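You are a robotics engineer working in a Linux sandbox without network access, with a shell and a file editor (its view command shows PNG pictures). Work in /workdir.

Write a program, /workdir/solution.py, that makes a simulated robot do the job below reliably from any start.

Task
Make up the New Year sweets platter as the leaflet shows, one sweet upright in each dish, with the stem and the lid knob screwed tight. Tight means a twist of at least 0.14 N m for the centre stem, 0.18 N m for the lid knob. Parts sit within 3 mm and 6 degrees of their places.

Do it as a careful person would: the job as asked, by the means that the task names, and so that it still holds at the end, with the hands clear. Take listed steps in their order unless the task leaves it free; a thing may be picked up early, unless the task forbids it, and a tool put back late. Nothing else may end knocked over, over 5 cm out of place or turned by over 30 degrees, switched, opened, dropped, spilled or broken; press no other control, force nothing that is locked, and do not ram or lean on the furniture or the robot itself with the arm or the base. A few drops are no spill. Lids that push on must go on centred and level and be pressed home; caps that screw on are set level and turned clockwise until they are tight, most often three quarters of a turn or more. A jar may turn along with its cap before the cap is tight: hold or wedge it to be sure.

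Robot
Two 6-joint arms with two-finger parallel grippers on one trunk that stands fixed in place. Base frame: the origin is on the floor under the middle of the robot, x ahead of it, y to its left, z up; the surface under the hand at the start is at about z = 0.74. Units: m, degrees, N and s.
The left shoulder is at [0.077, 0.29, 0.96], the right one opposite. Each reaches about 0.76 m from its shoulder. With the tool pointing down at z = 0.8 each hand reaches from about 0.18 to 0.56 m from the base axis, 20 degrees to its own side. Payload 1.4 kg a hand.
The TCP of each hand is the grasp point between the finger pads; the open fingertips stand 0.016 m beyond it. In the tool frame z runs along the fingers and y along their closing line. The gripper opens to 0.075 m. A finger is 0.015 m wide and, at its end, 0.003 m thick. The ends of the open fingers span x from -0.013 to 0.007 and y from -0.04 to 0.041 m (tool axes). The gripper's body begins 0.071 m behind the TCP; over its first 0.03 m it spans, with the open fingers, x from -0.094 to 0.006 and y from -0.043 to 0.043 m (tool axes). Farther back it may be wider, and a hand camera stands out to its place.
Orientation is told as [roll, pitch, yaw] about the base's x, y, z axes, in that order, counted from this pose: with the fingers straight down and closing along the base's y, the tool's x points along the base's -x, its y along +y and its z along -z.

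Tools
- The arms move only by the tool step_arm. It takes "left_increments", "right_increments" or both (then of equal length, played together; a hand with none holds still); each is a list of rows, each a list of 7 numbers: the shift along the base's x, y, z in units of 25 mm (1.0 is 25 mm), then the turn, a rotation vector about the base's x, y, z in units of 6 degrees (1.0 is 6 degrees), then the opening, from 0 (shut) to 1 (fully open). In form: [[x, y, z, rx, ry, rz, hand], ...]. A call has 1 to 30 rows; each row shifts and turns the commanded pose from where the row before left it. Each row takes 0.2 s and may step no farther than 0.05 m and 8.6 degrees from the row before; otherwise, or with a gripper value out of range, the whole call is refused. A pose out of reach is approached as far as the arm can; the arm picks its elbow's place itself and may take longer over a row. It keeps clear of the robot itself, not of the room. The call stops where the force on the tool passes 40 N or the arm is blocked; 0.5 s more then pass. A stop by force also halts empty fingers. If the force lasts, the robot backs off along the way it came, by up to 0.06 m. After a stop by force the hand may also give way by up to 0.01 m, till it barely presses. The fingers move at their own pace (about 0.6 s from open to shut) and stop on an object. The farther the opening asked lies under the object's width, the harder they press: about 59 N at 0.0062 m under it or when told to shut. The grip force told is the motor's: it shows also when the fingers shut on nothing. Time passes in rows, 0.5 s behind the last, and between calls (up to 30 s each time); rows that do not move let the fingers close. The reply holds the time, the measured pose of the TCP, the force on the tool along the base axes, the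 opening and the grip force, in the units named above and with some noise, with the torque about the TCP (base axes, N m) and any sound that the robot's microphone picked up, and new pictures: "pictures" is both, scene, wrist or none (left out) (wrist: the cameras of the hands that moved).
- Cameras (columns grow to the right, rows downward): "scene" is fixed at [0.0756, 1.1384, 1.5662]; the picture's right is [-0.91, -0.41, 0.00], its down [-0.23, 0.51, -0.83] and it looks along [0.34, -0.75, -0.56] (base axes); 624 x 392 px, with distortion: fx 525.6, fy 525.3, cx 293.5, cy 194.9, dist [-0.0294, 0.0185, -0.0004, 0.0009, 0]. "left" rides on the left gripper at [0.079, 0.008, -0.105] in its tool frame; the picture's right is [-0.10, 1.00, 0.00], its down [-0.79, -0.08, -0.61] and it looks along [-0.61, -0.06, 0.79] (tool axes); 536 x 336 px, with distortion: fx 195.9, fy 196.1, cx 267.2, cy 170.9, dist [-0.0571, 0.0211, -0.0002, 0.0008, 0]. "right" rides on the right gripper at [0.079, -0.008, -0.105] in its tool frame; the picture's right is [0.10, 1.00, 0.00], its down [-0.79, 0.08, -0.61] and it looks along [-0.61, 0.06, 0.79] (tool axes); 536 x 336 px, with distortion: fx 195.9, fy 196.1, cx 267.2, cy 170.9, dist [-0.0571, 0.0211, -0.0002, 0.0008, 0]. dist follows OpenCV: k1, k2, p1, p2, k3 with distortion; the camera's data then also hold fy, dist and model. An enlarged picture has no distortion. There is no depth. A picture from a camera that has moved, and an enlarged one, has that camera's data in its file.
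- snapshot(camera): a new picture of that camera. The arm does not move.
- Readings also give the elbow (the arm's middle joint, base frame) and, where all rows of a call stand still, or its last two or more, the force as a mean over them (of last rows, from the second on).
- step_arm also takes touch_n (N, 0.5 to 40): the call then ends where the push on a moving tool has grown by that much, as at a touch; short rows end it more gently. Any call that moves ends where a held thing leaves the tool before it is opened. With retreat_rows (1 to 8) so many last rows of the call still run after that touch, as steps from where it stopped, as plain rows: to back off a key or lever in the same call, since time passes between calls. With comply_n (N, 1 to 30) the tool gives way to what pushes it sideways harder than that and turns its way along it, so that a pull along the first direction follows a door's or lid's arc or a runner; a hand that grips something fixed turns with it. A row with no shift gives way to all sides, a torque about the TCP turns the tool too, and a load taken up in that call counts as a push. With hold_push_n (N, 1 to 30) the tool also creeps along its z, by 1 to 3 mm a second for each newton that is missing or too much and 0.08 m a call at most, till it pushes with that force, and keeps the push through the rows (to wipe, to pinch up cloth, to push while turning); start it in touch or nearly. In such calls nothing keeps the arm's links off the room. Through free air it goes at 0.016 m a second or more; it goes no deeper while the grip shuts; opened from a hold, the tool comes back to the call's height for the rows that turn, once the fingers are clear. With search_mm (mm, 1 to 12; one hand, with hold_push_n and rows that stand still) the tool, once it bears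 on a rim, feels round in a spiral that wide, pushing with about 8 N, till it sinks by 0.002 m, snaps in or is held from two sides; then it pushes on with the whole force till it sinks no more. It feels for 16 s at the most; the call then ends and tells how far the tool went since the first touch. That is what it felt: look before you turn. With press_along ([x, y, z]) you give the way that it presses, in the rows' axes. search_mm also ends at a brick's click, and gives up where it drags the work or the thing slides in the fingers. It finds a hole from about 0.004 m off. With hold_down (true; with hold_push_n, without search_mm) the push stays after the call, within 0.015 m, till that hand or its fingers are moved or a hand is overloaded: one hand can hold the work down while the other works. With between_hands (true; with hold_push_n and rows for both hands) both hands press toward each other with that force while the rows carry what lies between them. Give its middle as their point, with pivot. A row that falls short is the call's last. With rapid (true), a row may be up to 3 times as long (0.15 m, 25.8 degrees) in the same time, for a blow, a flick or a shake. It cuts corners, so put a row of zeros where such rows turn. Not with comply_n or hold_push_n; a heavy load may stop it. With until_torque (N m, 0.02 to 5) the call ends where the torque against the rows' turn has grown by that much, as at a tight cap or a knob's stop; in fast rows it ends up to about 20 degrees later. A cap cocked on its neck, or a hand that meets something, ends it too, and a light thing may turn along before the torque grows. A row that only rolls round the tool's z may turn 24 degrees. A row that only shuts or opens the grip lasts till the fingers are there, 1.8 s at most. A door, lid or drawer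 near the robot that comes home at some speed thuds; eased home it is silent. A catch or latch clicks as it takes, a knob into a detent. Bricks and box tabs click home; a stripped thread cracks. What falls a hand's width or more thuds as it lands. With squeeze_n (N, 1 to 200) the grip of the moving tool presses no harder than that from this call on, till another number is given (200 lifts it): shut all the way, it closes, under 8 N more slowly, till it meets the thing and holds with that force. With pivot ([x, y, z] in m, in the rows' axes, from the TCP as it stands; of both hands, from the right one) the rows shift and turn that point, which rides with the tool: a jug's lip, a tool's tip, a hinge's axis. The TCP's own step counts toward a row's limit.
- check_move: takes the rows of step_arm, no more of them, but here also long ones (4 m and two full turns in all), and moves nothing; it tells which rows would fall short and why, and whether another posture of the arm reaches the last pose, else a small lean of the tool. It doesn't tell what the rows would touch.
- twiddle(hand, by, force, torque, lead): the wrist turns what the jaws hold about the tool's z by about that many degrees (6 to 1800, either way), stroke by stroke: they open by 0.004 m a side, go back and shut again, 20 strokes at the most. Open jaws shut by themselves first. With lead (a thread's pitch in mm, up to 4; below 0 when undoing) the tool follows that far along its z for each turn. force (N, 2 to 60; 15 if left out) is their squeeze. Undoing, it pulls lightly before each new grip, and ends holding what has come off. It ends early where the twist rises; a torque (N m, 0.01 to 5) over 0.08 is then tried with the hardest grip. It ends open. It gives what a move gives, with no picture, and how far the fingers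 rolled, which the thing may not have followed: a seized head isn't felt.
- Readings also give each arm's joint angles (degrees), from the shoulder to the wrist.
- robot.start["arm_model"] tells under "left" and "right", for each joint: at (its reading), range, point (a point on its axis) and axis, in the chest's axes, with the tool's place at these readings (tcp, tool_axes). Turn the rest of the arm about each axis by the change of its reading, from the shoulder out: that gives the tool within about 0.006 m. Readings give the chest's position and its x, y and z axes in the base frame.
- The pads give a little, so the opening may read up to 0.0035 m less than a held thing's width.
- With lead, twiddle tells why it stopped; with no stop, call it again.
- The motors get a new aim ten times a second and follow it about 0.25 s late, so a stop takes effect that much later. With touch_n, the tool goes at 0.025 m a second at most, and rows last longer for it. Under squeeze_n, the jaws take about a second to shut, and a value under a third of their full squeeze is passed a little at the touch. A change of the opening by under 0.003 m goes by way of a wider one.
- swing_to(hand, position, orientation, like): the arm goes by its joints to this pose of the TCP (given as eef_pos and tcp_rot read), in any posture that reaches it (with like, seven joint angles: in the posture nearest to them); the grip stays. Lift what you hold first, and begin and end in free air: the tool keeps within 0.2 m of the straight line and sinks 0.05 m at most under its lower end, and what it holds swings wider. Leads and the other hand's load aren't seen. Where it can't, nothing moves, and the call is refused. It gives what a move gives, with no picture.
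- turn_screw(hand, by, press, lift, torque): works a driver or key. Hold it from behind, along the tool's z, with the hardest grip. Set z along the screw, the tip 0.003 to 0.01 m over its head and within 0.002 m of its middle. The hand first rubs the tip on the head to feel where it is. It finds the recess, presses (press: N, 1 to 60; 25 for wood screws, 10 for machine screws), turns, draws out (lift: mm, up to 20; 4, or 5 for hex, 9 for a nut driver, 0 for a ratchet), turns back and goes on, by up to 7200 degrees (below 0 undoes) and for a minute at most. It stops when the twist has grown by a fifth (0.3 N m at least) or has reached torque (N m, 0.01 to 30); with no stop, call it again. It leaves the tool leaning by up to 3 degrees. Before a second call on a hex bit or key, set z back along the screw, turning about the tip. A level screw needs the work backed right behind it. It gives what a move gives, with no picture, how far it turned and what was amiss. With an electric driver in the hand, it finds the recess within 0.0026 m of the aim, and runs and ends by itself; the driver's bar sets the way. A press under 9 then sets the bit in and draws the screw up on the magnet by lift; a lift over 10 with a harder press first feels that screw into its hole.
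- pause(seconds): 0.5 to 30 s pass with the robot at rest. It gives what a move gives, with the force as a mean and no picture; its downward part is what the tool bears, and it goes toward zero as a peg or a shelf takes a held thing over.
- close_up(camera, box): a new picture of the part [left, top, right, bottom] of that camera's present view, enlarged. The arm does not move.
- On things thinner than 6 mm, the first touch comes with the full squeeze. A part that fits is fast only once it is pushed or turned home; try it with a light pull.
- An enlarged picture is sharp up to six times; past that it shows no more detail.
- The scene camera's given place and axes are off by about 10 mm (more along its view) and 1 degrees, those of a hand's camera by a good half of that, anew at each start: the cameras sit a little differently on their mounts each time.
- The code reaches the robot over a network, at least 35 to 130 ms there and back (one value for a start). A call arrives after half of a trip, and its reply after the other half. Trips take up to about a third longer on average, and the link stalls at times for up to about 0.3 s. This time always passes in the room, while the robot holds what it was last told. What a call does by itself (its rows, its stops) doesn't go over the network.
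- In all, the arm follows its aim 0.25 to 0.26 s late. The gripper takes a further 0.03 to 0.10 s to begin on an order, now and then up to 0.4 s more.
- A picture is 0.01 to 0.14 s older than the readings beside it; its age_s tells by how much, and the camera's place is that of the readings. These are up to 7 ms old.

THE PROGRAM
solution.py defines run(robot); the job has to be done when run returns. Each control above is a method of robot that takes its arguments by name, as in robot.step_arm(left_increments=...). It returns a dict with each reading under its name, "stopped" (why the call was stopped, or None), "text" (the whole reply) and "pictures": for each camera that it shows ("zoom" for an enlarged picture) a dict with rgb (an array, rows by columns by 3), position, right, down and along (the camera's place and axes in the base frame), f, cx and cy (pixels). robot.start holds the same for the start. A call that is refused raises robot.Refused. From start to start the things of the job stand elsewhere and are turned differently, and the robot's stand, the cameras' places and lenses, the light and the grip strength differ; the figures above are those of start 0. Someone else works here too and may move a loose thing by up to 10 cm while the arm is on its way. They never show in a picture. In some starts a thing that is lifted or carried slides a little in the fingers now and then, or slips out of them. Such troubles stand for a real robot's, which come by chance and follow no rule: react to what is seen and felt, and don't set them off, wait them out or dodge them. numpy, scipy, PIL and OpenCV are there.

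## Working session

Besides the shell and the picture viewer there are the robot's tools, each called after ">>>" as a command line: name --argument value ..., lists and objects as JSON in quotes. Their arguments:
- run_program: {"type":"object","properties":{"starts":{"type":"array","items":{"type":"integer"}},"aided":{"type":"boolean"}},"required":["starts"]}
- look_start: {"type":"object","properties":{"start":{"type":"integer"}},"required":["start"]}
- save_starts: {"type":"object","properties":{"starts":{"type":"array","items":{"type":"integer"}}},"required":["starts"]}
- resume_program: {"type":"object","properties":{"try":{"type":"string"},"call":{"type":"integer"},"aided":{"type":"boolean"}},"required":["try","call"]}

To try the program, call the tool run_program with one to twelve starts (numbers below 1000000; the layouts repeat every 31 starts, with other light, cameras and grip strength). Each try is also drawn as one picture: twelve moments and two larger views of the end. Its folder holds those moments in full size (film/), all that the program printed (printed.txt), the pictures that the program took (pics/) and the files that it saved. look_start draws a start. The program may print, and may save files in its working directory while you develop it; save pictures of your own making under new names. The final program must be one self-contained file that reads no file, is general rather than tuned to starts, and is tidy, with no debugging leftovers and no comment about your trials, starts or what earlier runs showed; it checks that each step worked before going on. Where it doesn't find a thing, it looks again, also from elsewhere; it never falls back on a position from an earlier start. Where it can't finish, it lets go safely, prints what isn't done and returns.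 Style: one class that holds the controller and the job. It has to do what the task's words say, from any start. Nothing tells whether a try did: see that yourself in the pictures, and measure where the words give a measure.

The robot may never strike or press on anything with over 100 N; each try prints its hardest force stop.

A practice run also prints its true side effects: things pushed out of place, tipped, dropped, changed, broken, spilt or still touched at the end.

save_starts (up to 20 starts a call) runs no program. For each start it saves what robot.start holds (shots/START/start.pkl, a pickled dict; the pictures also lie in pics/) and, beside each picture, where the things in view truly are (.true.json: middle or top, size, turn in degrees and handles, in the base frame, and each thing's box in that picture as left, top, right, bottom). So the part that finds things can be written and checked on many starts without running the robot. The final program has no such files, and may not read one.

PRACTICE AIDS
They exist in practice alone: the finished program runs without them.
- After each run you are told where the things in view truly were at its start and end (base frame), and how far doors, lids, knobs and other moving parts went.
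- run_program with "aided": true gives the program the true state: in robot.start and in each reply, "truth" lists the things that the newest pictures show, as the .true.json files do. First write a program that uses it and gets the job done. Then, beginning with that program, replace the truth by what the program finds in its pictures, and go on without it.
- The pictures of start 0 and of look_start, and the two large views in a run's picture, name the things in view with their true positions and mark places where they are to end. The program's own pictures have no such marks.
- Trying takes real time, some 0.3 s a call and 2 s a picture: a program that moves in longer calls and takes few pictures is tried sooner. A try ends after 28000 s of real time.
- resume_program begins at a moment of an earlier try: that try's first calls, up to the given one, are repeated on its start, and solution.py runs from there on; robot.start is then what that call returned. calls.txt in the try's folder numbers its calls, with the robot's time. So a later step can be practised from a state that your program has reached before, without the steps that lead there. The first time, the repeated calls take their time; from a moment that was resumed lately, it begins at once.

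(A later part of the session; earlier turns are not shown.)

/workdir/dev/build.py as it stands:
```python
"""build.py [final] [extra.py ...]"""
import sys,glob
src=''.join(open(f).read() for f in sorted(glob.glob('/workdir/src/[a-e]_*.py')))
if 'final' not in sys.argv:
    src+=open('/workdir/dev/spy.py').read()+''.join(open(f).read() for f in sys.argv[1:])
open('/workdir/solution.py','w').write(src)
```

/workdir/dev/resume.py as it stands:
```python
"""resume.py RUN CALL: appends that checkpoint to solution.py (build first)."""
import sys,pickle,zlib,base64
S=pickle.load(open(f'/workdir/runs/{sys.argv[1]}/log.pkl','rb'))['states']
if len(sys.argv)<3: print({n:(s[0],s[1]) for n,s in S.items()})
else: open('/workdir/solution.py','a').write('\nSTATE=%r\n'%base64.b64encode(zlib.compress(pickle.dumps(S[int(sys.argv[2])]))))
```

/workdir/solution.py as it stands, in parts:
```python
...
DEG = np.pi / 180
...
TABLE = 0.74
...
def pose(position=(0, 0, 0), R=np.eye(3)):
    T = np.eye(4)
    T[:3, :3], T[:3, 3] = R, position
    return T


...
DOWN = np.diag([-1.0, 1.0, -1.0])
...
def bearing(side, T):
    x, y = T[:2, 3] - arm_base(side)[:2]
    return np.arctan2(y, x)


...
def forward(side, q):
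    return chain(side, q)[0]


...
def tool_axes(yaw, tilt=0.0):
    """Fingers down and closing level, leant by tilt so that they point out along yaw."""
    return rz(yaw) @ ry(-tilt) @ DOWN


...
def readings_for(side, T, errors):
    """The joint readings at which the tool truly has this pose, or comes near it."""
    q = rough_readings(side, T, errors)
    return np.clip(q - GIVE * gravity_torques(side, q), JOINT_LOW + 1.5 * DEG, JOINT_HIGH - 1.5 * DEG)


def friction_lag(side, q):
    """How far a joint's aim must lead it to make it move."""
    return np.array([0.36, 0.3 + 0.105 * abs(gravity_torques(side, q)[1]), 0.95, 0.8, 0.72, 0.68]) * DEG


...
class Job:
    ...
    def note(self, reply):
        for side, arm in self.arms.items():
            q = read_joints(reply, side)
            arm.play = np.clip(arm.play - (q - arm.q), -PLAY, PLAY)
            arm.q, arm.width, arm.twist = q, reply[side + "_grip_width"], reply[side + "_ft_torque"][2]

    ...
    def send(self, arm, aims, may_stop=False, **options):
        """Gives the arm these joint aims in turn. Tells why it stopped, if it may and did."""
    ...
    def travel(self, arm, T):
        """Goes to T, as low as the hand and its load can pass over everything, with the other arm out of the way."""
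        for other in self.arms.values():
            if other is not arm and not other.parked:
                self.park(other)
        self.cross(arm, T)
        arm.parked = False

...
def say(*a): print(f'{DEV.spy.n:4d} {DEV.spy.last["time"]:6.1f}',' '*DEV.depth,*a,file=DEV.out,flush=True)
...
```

```bash
cd /workdir
ls -l --time-style=full-iso runs/017_*/out.txt | cut -c24-; sed -n '/carry right stem/,$p' runs/017_start3/out.txt | cut -c1-150 | grep -v "trim" | head -90
```

```text
t 69205 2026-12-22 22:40:04.391707352 +0000 runs/017_start0/out.txt
t 46975 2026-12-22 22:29:44.323735199 +0000 runs/017_start12/out.txt
t 24528 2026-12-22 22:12:23.639781935 +0000 runs/017_start17/out.txt
t 22288 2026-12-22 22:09:18.303790258 +0000 runs/017_start3/out.txt
t 38729 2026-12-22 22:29:21.483736225 +0000 runs/017_start4/out.txt
t 18475 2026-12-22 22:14:12.335777054 +0000 runs/017_start8/out.txt
  49  120.6  carry right stem#1 [680.0 -296.1 0.0 y-0] to [417.7 18.7 11.5 y46] seat strain 2.03 tilt 38 at [-7.  0.]
  51  128.3    look_after -> stem [678.4 -292.5 0.0 y-0] err mm [-0.6 11.5] z 0.0 yaw 0.0 tilt est 0.0 true 0
  56  136.1   pick -> F [-0.2, 0.5, 0.6] M [0.0, -0.01, 0.04] w 0.0234
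  58  142.5   look_after -> platter [420.5 16.7 0.0 y0] err mm [-4.5  5.7] z 0.0 yaw 0.3 tilt est 0.0 true 0
  59  142.5   check_hold change [ 0.2  0.3  0.4 -0.   0.   0. ] err mm [-1.7  8.7] z -1.7 yaw 0.0 tilt est 0.8 true 1
  63  148.8   nod -> 9.3 mm over aim, at [419.8  16.5 762.3] F [-2.8, -2.4, 4.2] M [-0.08, 0.04, -0.03] w 0.0233
  64  150.7   nod -> -2.5 mm over aim, at [421.5  17.9 767.5] F [1.2, 1.2, -1.7] M [0.02, -0.03, -0.04] w 0.0233
  66  153.7   nod -> 9.1 mm over aim, at [420.1  16.7 762.1] F [-4.0, -1.7, 4.9] M [-0.05, 0.09, -0.03] w 0.0233
  67  155.6   nod -> -2.8 mm over aim, at [421.8  18.2 767.2] F [2.3, 2.2, -2.3] M [0.03, -0.01, -0.06] w 0.0233
  68  157.4   nod -> -1.2 mm over aim, at [422.4  18.7 768.8] F [0.2, 1.0, -2.1] M [0.0, 0.02, -0.04] w 0.0233
  69  159.3   nod -> 9.4 mm over aim, at [420.6  17.1 762.4] F [-2.8, -1.4, 3.1] M [-0.04, 0.07, 0.02] w 0.0233
  70  161.2   nod -> -3.2 mm over aim, at [422.   18.3 766.8] F [0.4, 0.7, -2.3] M [-0.01, -0.01, -0.01] w 0.0233
  71  163.0   nod -> -2.5 mm over aim, at [422.3  18.6 767.5] F [0.9, 2.5, -2.4] M [-0.02, 0.01, -0.04] w 0.0233
  74  167.1   nod -> 9.0 mm over aim, at [421.2  17.7 762. ] F [-2.6, -1.8, 4.4] M [-0.07, 0.06, 0.0] w 0.0233
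  75  169.0   nod -> -3.2 mm over aim, at [422.7  18.9 766.8] F [0.2, 1.6, -3.3] M [-0.03, 0.02, -0.01] w 0.0235
  76  170.9   nod -> -3.0 mm over aim, at [422.8  19.  767. ] F [0.9, 1.5, -2.8] M [-0.02, -0.02, -0.04] w 0.0235
  77  172.7   nod -> 0.0 mm over aim, at [423.7  19.8 770. ] F [2.5, 1.1, -2.9] M [0.0, -0.02, -0.03] w 0.0235
  82  178.9   nod -> 9.0 mm over aim, at [420.9  14.8 762. ] F [-3.9, -2.4, 4.1] M [-0.04, 0.07, 0.0] w 0.0235
  83  180.8   nod -> -2.9 mm over aim, at [422.8  16.  767.1] F [1.3, 1.5, -3.7] M [-0.03, -0.01, -0.05] w 0.0235
  84  182.7   nod -> -1.1 mm over aim, at [423.4  16.4 768.9] F [1.2, 1.2, -3.3] M [-0.01, -0.01, -0.02] w 0.0235
  88  187.8   nod -> 9.7 mm over aim, at [419.   14.7 762.7] F [-2.0, -2.0, 3.5] M [-0.07, 0.06, -0.03] w 0.0235
  89  189.6   nod -> -3.0 mm over aim, at [420.6  15.6 767. ] F [1.1, 2.3, -3.1] M [-0.01, 0.0, -0.05] w 0.0235
  90  191.5   nod -> -1.2 mm over aim, at [421.3  16.  768.8] F [1.8, 0.7, -2.6] M [0.01, 0.04, -0.03] w 0.0235
  94  196.6   nod -> 9.4 mm over aim, at [421.2  15.5 762.4] F [-1.7, -0.8, 4.7] M [-0.05, 0.13, -0.02] w 0.0235
  95  198.5   nod -> -3.1 mm over aim, at [422.8  16.4 766.9] F [1.6, 1.0, -3.1] M [-0.02, -0.05, -0.04] w 0.0235
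  96  200.4   nod -> -0.8 mm over aim, at [423.7  16.8 769.2] F [0.8, 1.8, -1.9] M [-0.04, -0.02, -0.03] w 0.0235
 101  206.6   nod -> 9.3 mm over aim, at [422.   16.5 762.3] F [-2.8, -1.2, 4.2] M [-0.08, 0.08, -0.03] w 0.0235
 102  208.5   nod -> -3.2 mm over aim, at [423.6  17.5 766.8] F [1.7, 2.3, -2.2] M [-0.06, 0.03, -0.01] w 0.0235
 103  210.3   nod -> -0.9 mm over aim, at [424.3  18.1 769.1] F [1.4, 1.8, -2.7] M [-0.04, 0.0, 0.01] w 0.0235
 105  213.3   nod -> 9.3 mm over aim, at [422.   17.9 762.3] F [-2.8, -0.9, 5.2] M [-0.08, 0.08, 0.0] w 0.0235
 106  215.2   nod -> -3.2 mm over aim, at [423.6  19.1 766.8] F [2.0, 2.1, -3.4] M [-0.06, -0.02, -0.04] w 0.0235
 107  217.0   nod -> -3.0 mm over aim, at [423.8  19.1 767. ] F [1.0, 1.9, -2.4] M [-0.01, 0.0, -0.04] w 0.0235
 108  218.8   nod -> -2.1 mm over aim, at [424.2  19.3 767.9] F [0.3, 1.3, -2.1] M [0.0, -0.01, -0.02] w 0.0235
 110  221.8   nod -> 9.4 mm over aim, at [418.1  16.4 762.4] F [-2.5, -1.4, 3.9] M [-0.02, 0.07, -0.05] w 0.0235
 111  223.7   nod -> -3.7 mm over aim, at [419.5  17.1 766.3] F [2.2, 3.0, -2.2] M [-0.01, 0.07, -0.07] w 0.0235
 112  225.6   nod -> -2.9 mm over aim, at [419.9  17.2 767.1] F [0.7, 2.0, -2.2] M [-0.04, 0.02, -0.02] w 0.0235
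 113  227.5   nod -> -1.9 mm over aim, at [420.2  17.4 768.1] F [1.0, 1.5, -3.1] M [0.0, 0.01, 0.0] w 0.0235
 116  231.6   nod -> 9.1 mm over aim, at [419.   17.9 762.1] F [-2.8, 0.1, 4.9] M [-0.09, 0.08, -0.03] w 0.0235
 117  233.5   nod -> -3.0 mm over aim, at [420.7  18.8 767. ] F [1.5, 2.0, -2.5] M [0.01, -0.02, -0.09] w 0.0235
 118  235.3   nod -> -1.4 mm over aim, at [421.4  19.1 768.6] F [2.3, 1.6, -3.0] M [-0.01, 0.02, -0.01] w 0.0235
 120  238.8   nod -> 9.1 mm over aim, at [420.3  18.8 762.1] F [-3.1, -2.2, 3.6] M [-0.08, 0.09, -0.02] w 0.0225
 121  240.7   nod -> -3.5 mm over aim, at [421.9  19.8 766.5] F [1.4, 2.0, -2.2] M [-0.01, 0.05, -0.01] w 0.0225
 122  242.5   nod -> -1.2 mm over aim, at [422.7  20.3 768.8] F [0.9, 0.8, -2.8] M [0.02, -0.01, -0.01] w 0.0225
 125  246.5   nod -> 9.2 mm over aim, at [421.7  18.8 762.2] F [-3.5, -1.7, 4.8] M [-0.05, 0.07, -0.03] w 0.0225
 126  248.4   nod -> -4.1 mm over aim, at [423.   19.6 765.9] F [1.8, 2.3, -2.3] M [-0.04, 0.01, -0.04] w 0.0225
 127  250.4   nod -> -3.3 mm over aim, at [423.5  19.7 766.7] F [0.6, 1.3, -2.8] M [-0.01, 0.02, -0.04] w 0.0225
 128  252.3   nod -> -2.7 mm over aim, at [423.8  19.6 767.3] F [2.0, 2.5, -2.9] M [0.0, 0.03, -0.03] w 0.0225
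 131  256.4   nod -> 9.2 mm over aim, at [423.   17.4 762.2] F [-2.1, -2.0, 4.6] M [-0.11, 0.09, -0.03] w 0.0225
 132  258.3   nod -> -3.6 mm over aim, at [424.5  18.2 766.4] F [1.9, 1.9, -2.9] M [-0.06, 0.0, -0.07] w 0.0225
 133  260.1   nod -> -1.6 mm over aim, at [425.2  18.7 768.4] F [0.5, 2.6, -3.5] M [-0.04, -0.04, -0.03] w 0.0225
 135  263.2   nod -> 8.8 mm over aim, at [422.6  18.5 761.8] F [-2.2, -1.6, 4.6] M [-0.1, 0.12, -0.04] w 0.0225
 136  265.1   nod -> -4.1 mm over aim, at [424.1  19.4 765.9] F [1.7, 1.7, -2.3] M [-0.01, 0.01, -0.04] w 0.0225
 137  267.0   nod -> -3.7 mm over aim, at [424.4  19.6 766.3] F [0.2, 1.0, -3.3] M [-0.01, 0.04, -0.04] w 0.0225
 138  268.8   nod -> -1.9 mm over aim, at [425.3  19.7 768.1] F [1.0, 2.0, -2.6] M [-0.01, -0.02, -0.02] w 0.0225
 140  271.8   nod -> 9.1 mm over aim, at [417.9  14.7 762.1] F [-4.7, -2.2, 4.3] M [-0.05, 0.06, -0.03] w 0.0225
 141  273.6   nod -> -4.6 mm over aim, at [419.3  15.3 765.4] F [2.0, 1.5, -3.2] M [-0.06, 0.0, 0.01] w 0.0225
 142  275.5   nod -> -3.6 mm over aim, at [420.1  15.1 766.4] F [0.6, 1.2, -2.1] M [0.0, 0.03, -0.01] w 0.0225
 143  277.4   nod -> -3.5 mm over aim, at [420.3  15.  766.5] F [0.7, 1.4, -2.8] M [0.01, 0.01, -0.03] w 0.0225
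 146  281.4   nod -> 9.0 mm over aim, at [420.2  12.3 762. ] F [-3.3, -2.9, 5.3] M [-0.07, 0.09, -0.04] w 0.0225
 147  283.3   nod -> -4.1 mm over aim, at [422.8  12.  765.9] F [1.7, 1.5, -2.7] M [-0.02, 0.0, -0.05] w 0.0225
 148  285.1   nod -> -3.6 mm over aim, at [423.8  11.4 766.4] F [0.0, 1.3, -3.8] M [0.02, 0.0, -0.05] w 0.0225
 149  287.0   nod -> -3.4 mm over aim, at [424.5  10.8 766.6] F [-0.2, 1.0, -3.9] M [0.01, -0.02, -0.03] w 0.0225
 152  291.1   nod -> 8.7 mm over aim, at [420.5  12.9 761.7] F [-3.3, -2.3, 4.1] M [-0.05, 0.07, -0.01] w 0.0225
 153  292.9   nod -> -4.0 mm over aim, at [422.2  13.8 766. ] F [2.0, 0.9, -2.5] M [-0.04, 0.01, -0.01] w 0.0225
 154  294.8   nod -> -3.7 mm over aim, at [423.1  12.9 766.3] F [-0.2, 1.3, -2.4] M [-0.04, -0.02, -0.06] w 0.0225
 155  296.7   nod -> -3.5 mm over aim, at [424.1  12.1 766.5] F [-0.1, 1.1, -3.4] M [-0.04, 0.03, -0.08] w 0.0225
 158  300.7   nod -> 8.9 mm over aim, at [422.9  19.3 761.9] F [-3.8, -2.5, 4.7] M [-0.13, 0.07, -0.04] w 0.0225
 159  302.6   nod -> -4.8 mm over aim, at [424.2  19.8 765.2] F [1.1, 3.0, -2.7] M [-0.02, 0.03, -0.07] w 0.0225
 160  304.4   nod -> -3.6 mm over aim, at [425.5  19.3 766.4] F [0.5, 1.8, -3.2] M [-0.02, 0.05, -0.07] w 0.0225
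 161  306.3   nod -> -3.4 mm over aim, at [427.1  17.7 766.6] F [-0.5, 0.7, -2.7] M [-0.02, -0.05, -0.08] w 0.0225
 167  313.5   nod -> 8.3 mm over aim, at [422.3  14.  761.3] F [-5.0, -2.1, 4.7] M [-0.08, 0.07, -0.03] w 0.0225
 168  315.4   nod -> -6.1 mm over aim, at [424.3  13.3 763.9] F [1.1, 0.2, -3.5] M [-0.03, 0.01, -0.04] w 0.0225
 169  317.3   nod -> -4.7 mm over aim, at [425.8  12.9 765.3] F [1.2, 1.7, -3.0] M [-0.07, 0.01, -0.07] w 0.0225
 170  319.1   nod -> -3.5 mm over aim, at [427.3  12.2 766.5] F [1.7, 2.2, -2.7] M [-0.09, 0.06, 0.0] w 0.0225
 175  325.2   nod -> 8.3 mm over aim, at [422.6  14.3 761.3] F [-3.5, -2.0, 4.8] M [-0.03, 0.09, -0.01] w 0.0225
 176  327.1   nod -> -5.6 mm over aim, at [425.2  13.4 764.4] F [0.7, 0.8, -3.5] M [0.01, 0.01, -0.06] w 0.0225
 177  329.0   nod -> -5.2 mm over aim, at [426.2  12.4 764.8] F [1.7, 1.3, -1.4] M [-0.07, 0.0, -0.04] w 0.0225
 178  330.8   nod -> -4.9 mm over aim, at [426.8  12.  765.1] F [0.3, 0.7, -2.4] M [-0.01, 0.04, -0.02] w 0.0225
 183  337.0   nod -> 8.4 mm over aim, at [418.7  13.  761.4] F [-3.8, -2.8, 5.1] M [-0.07, 0.08, -0.01] w 0.0225
 184  338.9   nod -> -6.8 mm over aim, at [419.8  13.2 763.2] F [1.7, 1.1, -3.1] M [-0.02, -0.02, -0.03] w 0.0225
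 185  340.8   nod -> -5.4 mm over aim, at [421.1  12.7 764.6] F [0.5, 1.0, -3.9] M [-0.04, 0.0, -0.03] w 0.0225
 186  342.6   nod -> -5.2 mm over aim, at [422.4  11.6 764.8] F [0.7, 0.8, -2.6] M [-0.02, 0.04, -0.02] w 0.0225
 189  346.9   nod -> 9.0 mm over aim, at [421.6  18.4 762. ] F [-4.4, -3.4, 5.6] M [-0.11, 0.11, -0.03] w 0.0225
 190  348.7   nod -> -7.7 mm over aim, at [422.8  17.3 762.3] F [-0.2, 0.6, -2.8] M [-0.03, -0.03, -0.07] w 0.0225
 191  350.6   nod -> -6.0 mm over aim, at [423.7  17.3 764. ] F [-0.4, 0.9, -2.7] M [-0.05, -0.02, -0.05] w 0.0225
 192  352.5   nod -> -5.7 mm over aim, at [424.5  17.1 764.3] F [1.3, 1.8, -1.5] M [-0.03, 0.03, 0.0] w 0.0225
 196  357.6   nod -> 9.3 mm over aim, at [421.3  20.4 762.3] F [-4.8, -3.1, 6.6] M [-0.07, 0.08, 0.0] w 0.0225
 197  359.6   nod -> -6.0 mm over aim, at [422.2  20.5 764. ] F [2.0, 2.1, -2.7] M [-0.05, 0.05, 0.04] w 0.0225
 198  361.5   nod -> -5.8 mm over aim, at [422.4  20.5 764.2] F [0.3, 0.5, -2.9] M [-0.03, 0.0, -0.04] w 0.0225
 199  363.4   nod -> -5.5 mm over aim, at [422.7  20.4 764.5] F [0.4, 0.4, -2.6] M [-0.03, -0.02, 0.02] w 0.0225
```

```bash
cd /workdir && sed -n '/carry right stem/,$p' runs/017_start17/out.txt | cut -c1-150 | grep -v "trim" | awk '!/nod/ || /nod -> (9|1[0-9]|[2-8])\./' | head -70; for s in 0 4 8 12; do echo == $s; sed -n '/carry .* stem/,/screw_down/p' runs/017_start$s/out.txt | cut -c1-150 | grep -v "trim" | awk '!/nod/ || /nod -> (9|1[0-9]|[2-8])\./'; grep -B2 -A2 "tighten" runs/017_start$s/out.txt | cut -c1-150; done
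```

```text
  83  179.4  carry right stem#1 [666.0 -138.1 0.0 y15] to [421.6 42.0 11.5 y38] seat strain 0.53 tilt 45 at [-8.  0.]
  86  191.0    look_after -> stem [670.3 -140.2 0.0 y15] err mm [-5.7  3.8] z 0.0 yaw 0.0 tilt est 0.0 true 0
  92  201.6   pick -> F [0.4, -0.2, -0.2] M [0.01, -0.04, -0.01] w 0.0241
  94  205.4   look_after -> platter [424.5 38.0 0.0 y-7] err mm [-11.5   3. ] z 0.0 yaw -0.1 tilt est 0.0 true 0
  95  205.4   check_hold change [-0.   0.3  1.8  0.  -0.   0. ] err mm [-8.2  6.6] z 0.3 yaw 0.0 tilt est 1.2 true 1
 102  214.3   nod -> 10.4 mm over aim, at [425.   38.1 763.4] F [-3.4, -2.0, 5.5] M [-0.08, 0.09, -0.02] w 0.0241
 109  223.7   nod -> 10.3 mm over aim, at [424.3  37.9 763.3] F [-4.0, -1.6, 4.9] M [-0.07, 0.13, -0.06] w 0.0241
 113  230.1   nod -> 10.6 mm over aim, at [424.2  38.  763.6] F [-3.8, -2.2, 5.2] M [-0.08, 0.07, -0.01] w 0.0241
 117  235.7   nod -> 10.2 mm over aim, at [424.4  38.  763.2] F [-4.2, -1.9, 4.6] M [-0.08, 0.08, 0.01] w 0.0241
 120  240.4   nod -> 10.6 mm over aim, at [426.3  39.7 763.6] F [-3.2, -1.6, 5.3] M [-0.07, 0.11, 0.01] w 0.0241
 124  247.3   nod -> 10.3 mm over aim, at [424.   37.2 763.3] F [-2.5, -2.1, 4.8] M [-0.12, 0.07, -0.03] w 0.0239
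 128  253.7   nod -> 10.6 mm over aim, at [423.2  37.5 763.6] F [-2.9, -0.8, 4.1] M [-0.05, 0.08, -0.03] w 0.0239
 133  260.3   nod -> 10.5 mm over aim, at [424.7  40.2 763.5] F [-3.0, -2.6, 4.3] M [-0.08, 0.06, -0.01] w 0.0239
 137  266.8   nod -> 10.6 mm over aim, at [427.   38.6 763.6] F [-3.7, -3.2, 4.4] M [-0.09, 0.09, -0.05] w 0.0239
 142  274.2   nod -> 10.3 mm over aim, at [426.1  37.4 763.3] F [-4.2, -3.6, 5.3] M [-0.05, 0.04, -0.04] w 0.0238
 147  281.6   nod -> 10.5 mm over aim, at [423.9  36.8 763.5] F [-3.2, -2.4, 4.2] M [-0.09, 0.06, -0.02] w 0.0238
 152  289.9   nod -> 10.1 mm over aim, at [423.5  37.2 763.1] F [-4.0, -4.3, 4.9] M [-0.06, 0.09, -0.01] w 0.0238
 158  299.1   nod -> 10.4 mm over aim, at [423.1  39.4 763.4] F [-4.4, -3.3, 4.7] M [-0.09, 0.07, 0.0] w 0.0238
 162  305.5   nod -> 10.3 mm over aim, at [423.5  36.4 763.3] F [-5.0, -3.7, 3.8] M [-0.06, 0.1, 0.03] w 0.0238
 168  314.8   nod -> 10.5 mm over aim, at [422.5  37.4 763.5] F [-4.3, -3.4, 4.6] M [-0.08, 0.08, 0.0] w 0.0238
 173  323.0   nod -> 10.0 mm over aim, at [426.   36.4 763. ] F [-4.6, -3.7, 4.5] M [-0.03, 0.08, 0.01] w 0.0238
 178  331.2   nod -> 10.4 mm over aim, at [422.4  36.4 763.4] F [-4.4, -3.4, 5.6] M [-0.06, 0.06, -0.04] w 0.0238
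 183  339.5   nod -> 10.1 mm over aim, at [425.6  36.8 763.1] F [-4.8, -3.8, 5.7] M [-0.05, 0.13, -0.02] w 0.0238
 188  347.7   nod -> 10.1 mm over aim, at [425.2  36.4 763.1] F [-3.8, -3.3, 5.0] M [-0.05, 0.09, -0.03] w 0.0238
 192  354.1   nod -> 9.8 mm over aim, at [424.8  35.9 762.8] F [-5.4, -3.4, 5.0] M [-0.08, 0.08, -0.04] w 0.0238
 198  363.5   nod -> 10.0 mm over aim, at [424.8  36.  763. ] F [-4.3, -4.4, 5.9] M [-0.08, 0.13, 0.01] w 0.0238
 208  376.8   nod -> 10.0 mm over aim, at [423.8  36.1 763. ] F [-3.9, -3.9, 4.7] M [-0.06, 0.08, -0.04] w 0.0238
 216  388.1   nod -> 9.9 mm over aim, at [428.4  41.3 762.9] F [-3.8, -3.9, 5.3] M [-0.08, 0.13, -0.03] w 0.0238
 230  405.6   nod -> 10.2 mm over aim, at [425.4  37.3 763.2] F [-3.2, -4.3, 5.8] M [-0.04, 0.1, 0.0] w 0.0238
 244  422.9   nod -> 10.3 mm over aim, at [424.1  36.7 763.3] F [-3.5, -2.8, 3.6] M [-0.09, 0.11, 0.0] w 0.0238
 249  431.1   nod -> 10.5 mm over aim, at [423.6  36.5 763.5] F [-4.4, -2.9, 4.6] M [-0.12, 0.09, -0.01] w 0.0238
 253  437.5   nod -> 10.4 mm over aim, at [424.   36.7 763.4] F [-3.3, -2.7, 4.0] M [-0.05, 0.1, 0.0] w 0.0238
 265  452.8   nod -> 10.6 mm over aim, at [424.1  36.5 763.6] F [-4.5, -2.9, 4.4] M [-0.09, 0.11, -0.01] w 0.0238
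 272  463.2   nod -> 10.4 mm over aim, at [424.6  37.1 763.4] F [-4.7, -4.0, 4.4] M [-0.08, 0.1, -0.01] w 0.0238
 281  475.4   nod -> 10.5 mm over aim, at [424.5  36.9 763.5] F [-3.9, -3.3, 4.5] M [-0.03, 0.09, -0.03] w 0.0237
 288  485.7   nod -> 10.6 mm over aim, at [423.7  37.1 763.6] F [-4.3, -3.7, 4.9] M [-0.07, 0.11, -0.06] w 0.0237
 292  492.1   nod -> 10.3 mm over aim, at [425.6  37.6 763.3] F [-3.3, -3.0, 4.8] M [-0.06, 0.12, 0.03] w 0.0237
 305  507.9   nod -> 9.5 mm over aim, at [427.5  40.5 762.5] F [-4.4, -3.6, 5.0] M [-0.05, 0.09, 0.0] w 0.0237
 318  523.5   nod -> 9.1 mm over aim, at [428.7  40.7 762.1] F [-4.5, -3.5, 2.5] M [-0.01, 0.03, 0.0] w 0.0237
 330  537.4   nod -> 10.0 mm over aim, at [425.9  38.7 763. ] F [-4.9, -4.6, 2.5] M [-0.03, 0.03, 0.01] w 0.0237
 342  551.1   nod -> 8.8 mm over aim, at [428.9  40.4 761.8] F [1.8, -0.2, 2.1] M [-0.04, 0.08, 0.0] w 0.0235
 354  565.5   nod -> 5.0 mm over aim, at [433.3  43.7 758. ] F [2.2, 2.6, 2.9] M [-0.03, 0.07, 0.03] w 0.0226
 358  570.1  PRINT Trying again: the centre stem is not where it was.
 358  570.1  recover 
 363  577.5  recognise -> stem False [424.5 38.0 15.5 y38] err mm [-49.5 -33. ] z 18.5 yaw 0.0 tilt est 0.0 true 99
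 365  581.0  recognise -> stem False [424.5 38.0 15.5 y38] err mm [-49.5 -33. ] z 18.5 yaw 0.0 tilt est 0.0 true 99
 367  585.9  recognise -> stem False [424.5 38.0 15.5 y38] err mm [-49.5 -33. ] z 18.5 yaw 0.0 tilt est 0.0 true 99
 369  589.6  recognise -> stem False [424.5 38.0 15.5 y38] err mm [-49.5 -33. ] z 18.5 yaw 0.0 tilt est 0.0 true 99
 371  592.8  recognise -> stem True [449.7 67.9 8.0 y0] err mm [-24.3  -3.1] z 11.0 yaw 0.0 tilt est 0.0 true 99
 371  592.8  == advance stem
 371  592.8  carry left stem#1 [449.7 67.9 8.0 y-30] to [420.6 37.7 11.5 y-37] seat strain 0.09 tilt 10 at [-4.  0.]
 374  602.8    look_after -> stem [444.3 84.4 7.9 y-30] err mm [-28.7  13.9] z 10.9 yaw 0.0 tilt est 1.7 true 99
 374  602.8  PRINT Trying again: the centre stem has been moved.
 374  602.8  recover 
 377  607.7  == advance stem
 377  607.7  carry left stem#1 [444.3 84.4 7.9 y-30] to [423.9 44.5 11.5 y-37] seat strain 0.09 tilt 20 at [-6.  0.]
 379  610.5  PRINT Trying again: the centre stem is not where it was.
 379  610.5  recover 
 384  617.2  recognise -> stem False [444.3 84.4 7.9 y-30] err mm [-28.7  13.9] z 10.9 yaw 0.0 tilt est 1.7 true 99
 386  620.7  recognise -> stem False [444.3 84.4 7.9 y-30] err mm [-28.7  13.9] z 10.9 yaw 0.0 tilt est 1.7 true 99
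 388  625.7  recognise -> stem False [444.3 84.4 7.9 y-30] err mm [-28.7  13.9] z 10.9 yaw 0.0 tilt est 1.7 true 99
 390  629.4  recognise -> stem False [444.3 84.4 7.9 y-30] err mm [-28.7  13.9] z 10.9 yaw 0.0 tilt est 1.7 true 99
 392  632.3  recognise -> stem False [444.3 84.4 7.9 y-30] err mm [-28.7  13.9] z 10.9 yaw 0.0 tilt est 1.7 true 99
 394  636.4  recognise -> stem False [444.3 84.4 7.9 y-30] err mm [-28.7  13.9] z 10.9 yaw 0.0 tilt est 1.7 true 99
 396  640.9  recognise -> stem False [444.3 84.4 7.9 y-30] err mm [-28.7  13.9] z 10.9 yaw 0.0 tilt est 1.7 true 99
 398  644.6  recognise -> stem False [444.3 84.4 7.9 y-30] err mm [-28.7  13.9] z 10.9 yaw 0.0 tilt est 1.7 true 99
 400  648.4  recognise -> stem False [444.3 84.4 7.9 y-30] err mm [-28.7  13.9] z 10.9 yaw 0.0 tilt est 1.7 true 99
 402  652.0  recognise -> stem False [444.3 84.4 7.9 y-30] err mm [-28.7  13.9] z 10.9 yaw 0.0 tilt est 1.7 true 99
 404  657.5  recognise -> stem False [444.3 84.4 7.9 y-30] err mm [-28.7  13.9] z 10.9 yaw 0.0 tilt est 1.7 true 99
 406  661.3  recognise -> stem False [444.3 84.4 7.9 y-30] err mm [-28.7  13.9] z 10.9 yaw 0.0 tilt est 1.7 true 99
== 0
  84  185.5  carry right stem#1 [633.4 -151.4 0.0 y15] to [438.1 27.1 11.5 y42] seat strain 0.40 tilt 38 at [-7.  0.]
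  86  191.6    look_after -> stem [632.3 -150.5 0.0 y15] err mm [2.3 8.5] z 0.0 yaw 0.0 tilt est 0.0 true 0
  91  199.3   pick -> F [-1.4, 0.0, -0.2] M [0.0, -0.04, -0.01] w 0.0229
  93  203.1   look_after -> platter [439.9 24.6 0.0 y-3] err mm [-0.1  4.6] z 0.0 yaw 0.6 tilt est 0.0 true 0
  94  203.1   check_hold change [ 0.2  1.5  1.9  0.  -0.   0.2] err mm [1.7 6.7] z 0.7 yaw 0.0 tilt est 1.2 true 1
  98  208.7   nod -> 10.8 mm over aim, at [440.5  24.5 763.8] F [-2.4, -2.3, 5.3] M [-0.07, 0.02, -0.02] w 0.0229
 103  215.2   nod -> 11.0 mm over aim, at [439.3  24.3 764. ] F [-3.6, -3.1, 5.2] M [-0.05, 0.06, 0.01] w 0.0229
 109  223.4   nod -> 4.1 mm over aim, at [441.2  26.3 757.1] F [-2.4, -1.8, 1.4] M [-0.04, 0.02, -0.02] w 0.0229
 113  227.8   look_after -> stem [439.0 24.7 17.4 y42] err mm [-1.1  4.1] z 1.4 yaw 0.0 tilt est 1.1 true 0
 113  227.8  == advance stem
 113  227.8  screw_down stem
 220  469.7      !! stop: stopped in row 16 (left hand): the torque grew by the amount asked; the commanded pose is now the measured one
 222  471.4    clasp -> q6 -41.0 z 44.1 F [-0.5, 1.3, 0.3] M [-0.01, 0.04, -0.22] w 0.0223
 237  485.9   tighten -> True q6 -54.3 F [1.4, -2.0, 7.8] M [0.11, 0.55, 0.44] w 0.0223
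 241  490.4   look_after -> stem [436.3 25.1 12.1 y41] err mm [-2.7  4.2] z 0.1 yaw 0.0 tilt est 0.3 true 0
 241  490.4  == advance stem
== 4
 100  218.7  carry right stem#1 [550.9 -145.6 0.0 y15] to [473.1 28.3 11.5 y43] seat strain 0.10 tilt 20 at [-6.  0.]
 103  229.9    look_after -> stem [552.3 -144.8 0.0 y15] err mm [-0.7 -2.8] z 0.0 yaw 0.0 tilt est 0.0 true 0
 111  242.2   pick -> F [1.9, -0.2, -0.2] M [0.01, 0.01, -0.01] w 0.0243
 113  245.6   look_after -> platter [474.2 25.7 0.0 y-2] err mm [-1.8 -5.3] z 0.0 yaw 0.1 tilt est 0.0 true 0
 114  245.6   check_hold change [ 0.2  0.2  0.6 -0.  -0.  -0. ] err mm [-1.3 -3.3] z -0.7 yaw 0.0 tilt est 0.2 true 0
 119  252.3   nod -> 10.9 mm over aim, at [474.   25.3 763.9] F [-3.4, -2.8, 5.0] M [-0.01, 0.08, 0.01] w 0.0243
 122  256.9   nod -> 10.9 mm over aim, at [475.   26.2 763.9] F [-4.2, -2.4, 4.0] M [-0.01, 0.05, -0.02] w 0.0243
 123  258.7   nod -> 2.0 mm over aim, at [480.2  30.4 772. ] F [5.5, 5.4, -1.5] M [-0.01, -0.01, -0.02] w 0.0243
 127  263.4   nod -> 10.8 mm over aim, at [472.5  24.4 763.8] F [-3.5, -2.9, 4.5] M [-0.02, 0.01, -0.02] w 0.0243
 131  269.8   nod -> 11.1 mm over aim, at [473.5  26.8 764.1] F [-1.9, -1.6, 5.7] M [-0.04, 0.01, -0.03] w 0.0243
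 135  275.3   nod -> 3.4 mm over aim, at [474.4  28.2 756.4] F [-3.4, -2.9, 0.5] M [0.03, -0.03, 0.02] w 0.0243
 139  279.9   look_after -> stem [471.7 25.8 16.7 y43] err mm [-4.1 -5. ] z 0.7 yaw 0.0 tilt est 0.4 true 0
 139  279.9  == advance stem
 139  279.9  screw_down stem
 269  561.6      !! stop: stopped in row 7 (left hand): the torque grew by the amount asked; the commanded pose is now the measured one
 271  563.4    clasp -> q6 9.9 z 46.9 F [-0.5, 0.3, 0.3] M [-0.03, -0.01, -0.19] w 0.0225
 284  576.3   tighten -> True q6 -1.2 F [1.4, -2.6, 8.1] M [0.15, -0.14, 0.42] w 0.0225
 288  580.9   look_after -> stem [469.4 31.8 12.3 y39] err mm [-3.3 -1.2] z 0.3 yaw 0.0 tilt est 0.6 true 0
 288  580.9  == advance stem
== 8
  98  201.5  carry right stem#1 [659.3 -105.6 0.0 y15] to [435.9 35.8 11.5 y49] seat strain 0.54 tilt 45 at [-8.  0.]
 101  213.2    look_after -> stem [660.6 -109.1 0.0 y15] err mm [-1.4  7.9] z 0.0 yaw 0.0 tilt est 0.0 true 0
 106  221.1   pick -> F [-1.0, -0.2, 0.3] M [-0.02, -0.02, -0.01] w 0.0237
 108  224.9   look_after -> platter [436.8 34.9 0.0 y4] err mm [-6.2  6.9] z 0.0 yaw 1.0 tilt est 0.0 true 0
 109  224.9   check_hold change [-0.2  0.1  1.5  0.  -0.   0. ] err mm [-4.8  7.6] z 0.0 yaw 0.0 tilt est 1.3 true 1
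 112  229.5   nod -> 6.9 mm over aim, at [437.9  36.  759.9] F [-0.6, -0.5, 2.5] M [-0.08, 0.09, 0.01] w 0.0237
 116  234.1   look_after -> stem [435.9 35.6 16.5 y49] err mm [-7.7  7.4] z 0.5 yaw 0.0 tilt est 1.1 true 0
 116  234.1  == advance stem
 116  234.1  screw_down stem
 236  501.9      !! stop: stopped in row 10 (left hand): the torque grew by the amount asked; the commanded pose is now the measured one
 238  503.6    clasp -> q6 -4.8 z 44.4 F [0.0, 0.3, 0.9] M [0.03, 0.02, -0.15] w 0.0223
 252  517.2   tighten -> True q6 -17.5 F [-2.6, 0.0, 6.5] M [0.06, 0.09, 0.44] w 0.0223
 256  521.7   look_after -> stem [432.3 38.0 12.9 y47] err mm [-6.3  9. ] z 0.9 yaw 0.0 tilt est 0.7 true 0
 256  521.7  == advance stem
== 12
  81  195.2  carry right stem#1 [441.2 -222.9 0.0 y15] to [419.4 26.5 11.5 y44] seat strain 0.10 tilt 10 at [-4.  0.]
  83  201.7    look_after -> stem [442.1 -222.3 0.0 y15] err mm [-7.9 -9.3] z 0.0 yaw 0.0 tilt est 0.0 true 0
  87  208.8   pick -> F [-1.8, -1.1, 0.2] M [0.02, -0.04, 0.02] w 0.0227
  89  212.7   look_after -> platter [423.6 21.3 0.0 y-2] err mm [ -1.4 -11.7] z 0.0 yaw -0.8 tilt est 0.0 true 0
  90  212.7   check_hold change [ 0.7  0.9  1.6  0.  -0.   0. ] err mm [ -2.  -11.2] z 1.7 yaw 0.0 tilt est 0.4 true 1
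  95  220.3   nod -> 11.2 mm over aim, at [423.5  21.5 764.2] F [-4.1, -3.7, 4.8] M [-0.02, 0.02, -0.01] w 0.0227
 104  233.0   nod -> 11.4 mm over aim, at [423.5  20.8 764.4] F [-5.5, -6.0, 3.9] M [0.01, -0.05, 0.02] w 0.0227
 109  241.4   nod -> 11.1 mm over aim, at [424.9  21.7 764.1] F [-7.1, -5.7, 4.6] M [-0.03, -0.04, 0.02] w 0.0227
 114  249.2   nod -> 11.3 mm over aim, at [422.2  20.2 764.3] F [-5.3, -3.5, 4.9] M [0.03, -0.06, 0.01] w 0.0227
 117  254.1   nod -> 11.2 mm over aim, at [424.9  23.9 764.2] F [-2.8, -1.7, 6.2] M [-0.03, 0.03, -0.04] w 0.0227
 123  262.9   nod -> 11.3 mm over aim, at [424.   23.7 764.3] F [-2.6, -2.5, 6.0] M [-0.01, 0.02, 0.02] w 0.0227
 127  269.5   nod -> 11.1 mm over aim, at [422.6  22.2 764.1] F [-3.2, -1.9, 4.7] M [-0.07, 0.03, -0.03] w 0.0227
 131  275.3   nod -> 11.5 mm over aim, at [424.8  19.9 764.5] F [-5.6, -3.1, 4.0] M [-0.02, 0.02, 0.01] w 0.0227
 134  280.2   nod -> 11.7 mm over aim, at [423.8  18.7 764.7] F [-5.3, -3.4, 4.4] M [0.0, -0.04, -0.01] w 0.0227
 138  286.8   nod -> 11.2 mm over aim, at [426.6  23.9 764.2] F [-2.8, -1.4, 5.5] M [-0.06, 0.02, -0.02] w 0.0227
 145  296.8   nod -> 11.3 mm over aim, at [422.1  22.  764.3] F [-3.5, -2.8, 5.3] M [-0.02, 0.02, 0.0] w 0.0227
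 148  301.8   nod -> 11.2 mm over aim, at [426.3  22.8 764.2] F [-3.8, -2.0, 5.3] M [-0.03, 0.01, -0.04] w 0.0227
 162  320.0   nod -> 11.5 mm over aim, at [423.2  18.  764.5] F [-3.5, -0.7, 4.8] M [-0.03, 0.04, -0.05] w 0.0227
 165  324.8   nod -> 11.4 mm over aim, at [422.2  18.5 764.4] F [-1.7, -0.7, 5.8] M [0.01, 0.03, -0.04] w 0.0227
 170  331.7   nod -> 11.4 mm over aim, at [422.1  20.8 764.4] F [0.0, 0.0, 5.7] M [-0.05, 0.06, -0.03] w 0.0227
 182  346.2   nod -> 11.5 mm over aim, at [422.3  17.8 764.5] F [-2.8, -2.6, 4.5] M [0.01, 0.03, -0.03] w 0.0227
 186  352.8   nod -> 11.4 mm over aim, at [422.   19.  764.4] F [-1.7, -0.9, 4.7] M [-0.01, 0.03, 0.01] w 0.0227
 198  367.1   nod -> 9.6 mm over aim, at [428.   17.8 762.6] F [-5.9, -5.1, 3.7] M [0.01, -0.02, -0.03] w 0.0227
 212  385.5   nod -> 9.1 mm over aim, at [428.3  18.4 762.1] F [-7.1, -3.5, 3.9] M [0.01, -0.04, -0.03] w 0.0227
 222  399.6   nod -> 10.0 mm over aim, at [426.5  20.6 763. ] F [-7.4, -6.2, 5.4] M [0.0, -0.05, -0.04] w 0.0227
 224  403.3   nod -> 2.1 mm over aim, at [429.8  21.8 772.1] F [-2.8, -1.5, -2.0] M [0.01, 0.01, -0.04] w 0.0227
 233  413.6   nod -> 11.0 mm over aim, at [422.2  18.9 764. ] F [-3.5, -3.4, 4.4] M [-0.02, 0.06, -0.03] w 0.0227
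 245  428.2   nod -> 11.5 mm over aim, at [422.3  17.7 764.5] F [3.3, 1.4, 5.3] M [-0.01, 0.04, -0.04] w 0.0227
 246  430.0   nod -> 14.4 mm over aim, at [430.   19.7 784.4] F [-5.1, -2.4, -0.7] M [0.06, 0.01, 0.0] w 0.0227
 257  441.6       !! stop: stopped in row 2 (right hand): the force on the tool passed its limit at 40 N (the readings are from after the stop); the c
 257  441.6  PRINT Trying again: stopped in row 2 (right hand): the force on the tool passed its limit at 40 N (the readings are from after the stop);
 257  441.6  recover 
 259  445.9   check_hold change [-0.3 -0.   0.1  0.   0.   0. ] err mm [-7.  -9.3] z 2.2 yaw 0.0 tilt est 2.1 true 2
 266  455.7   nod -> 5.8 mm over aim, at [ 442.9 -222.2  742.8] F [-2.2, -1.7, 1.2] M [0.01, 0.02, -0.03] w 0.0227
 269  460.3  == advance stem
 269  460.3  carry right stem#1 [441.2 -222.9 0.0 y15] to [423.6 21.3 11.5 y43] seat strain 0.10 tilt 10 at [-4.  0.]
 271  462.6    look_after -> stem [443.3 -222.8 0.0 y15] err mm [-7.7 -9.8] z 0.0 yaw 0.0 tilt est 0.0 true 0
 276  470.9   pick -> F [0.7, 0.0, 0.5] M [0.03, 0.03, 0.03] w 0.0226
 278  474.8   look_after -> platter [423.7 21.2 0.0 y-2] err mm [ -1.3 -11.8] z 0.0 yaw -0.8 tilt est 0.0 true 0
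 279  474.8   check_hold change [ 0.7  0.7  1.3  0.  -0.  -0. ] err mm [ -1.4 -11.7] z 2.1 yaw 0.0 tilt est 0.8 true 0
 287  485.5   nod -> 11.1 mm over aim, at [424.3  21.8 764.1] F [-3.1, -3.5, 5.6] M [0.0, 0.02, -0.02] w 0.0226
 294  496.1   nod -> 11.0 mm over aim, at [422.9  20.2 764. ] F [-4.9, -3.8, 4.9] M [0.03, 0.0, -0.04] w 0.0226
 300  505.6   nod -> 10.7 mm over aim, at [422.9  21.7 763.7] F [-6.5, -5.3, 4.9] M [0.04, -0.01, 0.0] w 0.0226
 305  514.1   nod -> 10.7 mm over aim, at [425.   20.6 763.7] F [-5.7, -5.0, 4.9] M [0.02, 0.04, -0.01] w 0.0226
 309  520.7   nod -> 10.8 mm over aim, at [425.7  22.6 763.8] F [-6.0, -4.2, 5.3] M [-0.03, 0.0, -0.04] w 0.0226
 315  530.4   nod -> 10.9 mm over aim, at [422.   21.1 763.9] F [-3.4, -4.5, 4.9] M [-0.04, -0.02, -0.01] w 0.0226
 319  536.3   nod -> 10.8 mm over aim, at [424.8  23.7 763.8] F [-5.5, -4.0, 5.2] M [0.05, 0.0, -0.01] w 0.0226
 323  542.3   nod -> 10.8 mm over aim, at [424.9  20.  763.8] F [-5.6, -5.1, 4.6] M [-0.02, 0.01, 0.0] w 0.0226
 329  550.4   nod -> 11.3 mm over aim, at [422.2  20.  764.3] F [-4.2, -3.7, 4.3] M [-0.01, 0.03, 0.01] w 0.0226
 330  552.3   nod -> 2.2 mm over aim, at [427.2  24.1 772.2] F [1.8, 2.0, -0.9] M [0.02, -0.04, 0.03] w 0.0226
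 332  555.2   nod -> 11.2 mm over aim, at [425.8  21.2 764.2] F [-4.0, -3.7, 4.2] M [0.01, 0.04, -0.01] w 0.0226
 333  557.0   nod -> 2.7 mm over aim, at [429.5  24.6 772.7] F [-2.2, -2.2, -1.9] M [0.06, 0.01, 0.01] w 0.0226
 344  569.9       !! stop: stopped in row 6 (right hand): the force on the tool passed its limit at 40 N (the readings are from after the stop); the c
 344  569.9  PRINT Trying again: stopped in row 6 (right hand): the force on the tool passed its limit at 40 N (the readings are from after the stop);
 344  569.9  recover 
 346  573.5   check_hold change [-0.1  0.1  0.3 -0.   0.   0. ] err mm [-5.8 -8.6] z 2.1 yaw 0.0 tilt est 1.7 true 2
 350  580.5   nod -> 3.1 mm over aim, at [ 442.1 -223.1  740.1] F [-2.4, -1.1, 0.9] M [0.03, 0.03, 0.02] w 0.0226
 353  585.2  == advance stem
 353  585.2  carry right stem#1 [441.2 -222.9 0.0 y15] to [423.7 21.2 11.5 y43] seat strain 0.10 tilt 10 at [-4.  0.]
 355  587.6    look_after -> stem [441.7 -223.5 0.0 y15] err mm [-8.3 -9.5] z 0.0 yaw 0.0 tilt est 0.0 true 0
 362  598.7   pick -> F [-1.9, -0.1, 0.4] M [-0.05, -0.04, -0.03] w 0.0224
 364  602.5   look_after -> platter [423.3 21.4 0.0 y-2] err mm [ -1.7 -11.6] z 0.0 yaw -0.8 tilt est 0.0 true 0
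 365  602.5   check_hold change [ 0.7  0.7  1.3  0.  -0.  -0. ] err mm [ -2.3 -10.8] z 2.0 yaw 0.0 tilt est 0.3 true 0
 368  607.7   nod -> 10.5 mm over aim, at [424.   21.8 763.5] F [-6.5, -5.4, 5.0] M [0.02, -0.01, -0.03] w 0.0224
 376  619.6   nod -> 10.6 mm over aim, at [422.8  20.7 763.6] F [-6.6, -5.6, 4.3] M [0.03, -0.05, 0.01] w 0.0224
 381  628.0   nod -> 3.3 mm over aim, at [421.1  22.  756.3] F [-6.6, -5.5, 3.0] M [0.03, -0.24, 0.0] w 0.0224
 385  632.8   look_after -> stem [421.9 23.1 16.7 y43] err mm [-3.3 -8.8] z 0.7 yaw 0.0 tilt est 0.4 true 0
 385  632.8  == advance stem
 385  632.8  screw_down stem
 492  904.7      !! stop: stopped in row 10 (left hand): the torque grew by the amount asked; the commanded pose is now the measured one
 494  906.6    clasp -> q6 -0.4 z 45.3 F [0.0, 1.4, -0.2] M [-0.01, 0.04, -0.28] w 0.0223
 509  922.5   tighten -> True q6 -12.6 F [-2.5, -1.3, 6.4] M [0.1, -0.2, 0.42] w 0.0223
 513  927.3   look_after -> stem [418.5 24.2 12.8 y42] err mm [-4.2 -8.8] z 0.8 yaw 0.0 tilt est 0.4 true 0
 513  927.3  == advance stem
```

```bash
cd /workdir && grep -l swing_to dev/*.py old/*/* runs/*/solution.py 2>/dev/null | head -3; cat > dev/exp9.py <<'E'
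def experiment(j):
    from scipy.spatial.transform import Rotation as Rot
    rng=np.random.default_rng(1);data=[]
    for side,tilt in (('right',38),('left',10)):
        arm=j.arms[side];arm.opening=.024
        T=pose([.43,.03,TABLE+.15],tool_axes(bearing(side,pose([.43,.03,0])),tilt*DEG));j.travel(arm,T)
        q0=readings_for(side,T,arm.errors)
        def bands(tag):
            out=[]
            for s in (1,-1,1,-1):
                j.send(arm,[q0-s*3*DEG]*2+[q0+s*a*DEG for a in (-1.5,0,1,1.5,2,2)]);out.append((q0+s*2*DEG-arm.q)/DEG)
            out=np.array(out);say(tag,'half',((out[0::2]-out[1::2])/2).round(2).tolist(),'mid',((out[0::2]+out[1::2]).mean(0)/2).round(2))
        bands('before')
        P=forward(side,q0);r=j.robot.swing_to(hand=side,position=P[:3,3].tolist(),orientation=Rot.from_matrix(P[:3,:3]@DOWN).as_euler('xyz',degrees=True).tolist());j.note(r);arm.aim=P
        say(r['text'][:200].replace('\n',' | '),((arm.q-q0)/DEG).round(2));bands('after ')
        say('model',(friction_lag(side,q0)/DEG).round(2))
        w=np.array([0,0,0,1,1,0])*DEG;e2=np.eye(6)[1]*DEG;e1=np.eye(6)[0]*DEG
        j.send(arm,[q0]*2)
        for name,wr,sh in (('fast',[0,-2.5,-2.5,.8,.8,.8,0,0,0,0],[-3,-3,-3,-3,-3,0,1,1.4,1.8,1.8]),
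                           ('ramp',[0,-2.5,-2.5,0,.4,.8,.8,.8,0,0,0,0],[-3,-3,-3,-3,-3,-3,-3,0,1,1.4,1.8,1.8]),
                           ('keep',[0,-2.5,-2.5,0,.4,.8,.8,.8,.8,.8],[-3,-3,-3,-3,-3,0,1,1.4,1.8,1.8])):
            res=[]
            for k in range(9):
                d=rng.uniform(-.8,.8,6)*w;d[0]=rng.uniform(-.4,.4)*DEG*(name=='keep')
                j.send(arm,[q0+d+a*(w+e1*.45*(name=='keep'))+b*e2 for a,b in zip(wr,sh)]);res.append((arm.q-q0-d)/DEG)
            res=np.array(res);say(side,name,'mean',res[1:].mean(0).round(2),'sd',res[1:].std(0).round(3),'first',(res[0]-res[1:].mean(0)).round(2),'j4',res[:,3].round(2))
E
python3 dev/build.py dev/exp9.py
```

```text
(no output)
```

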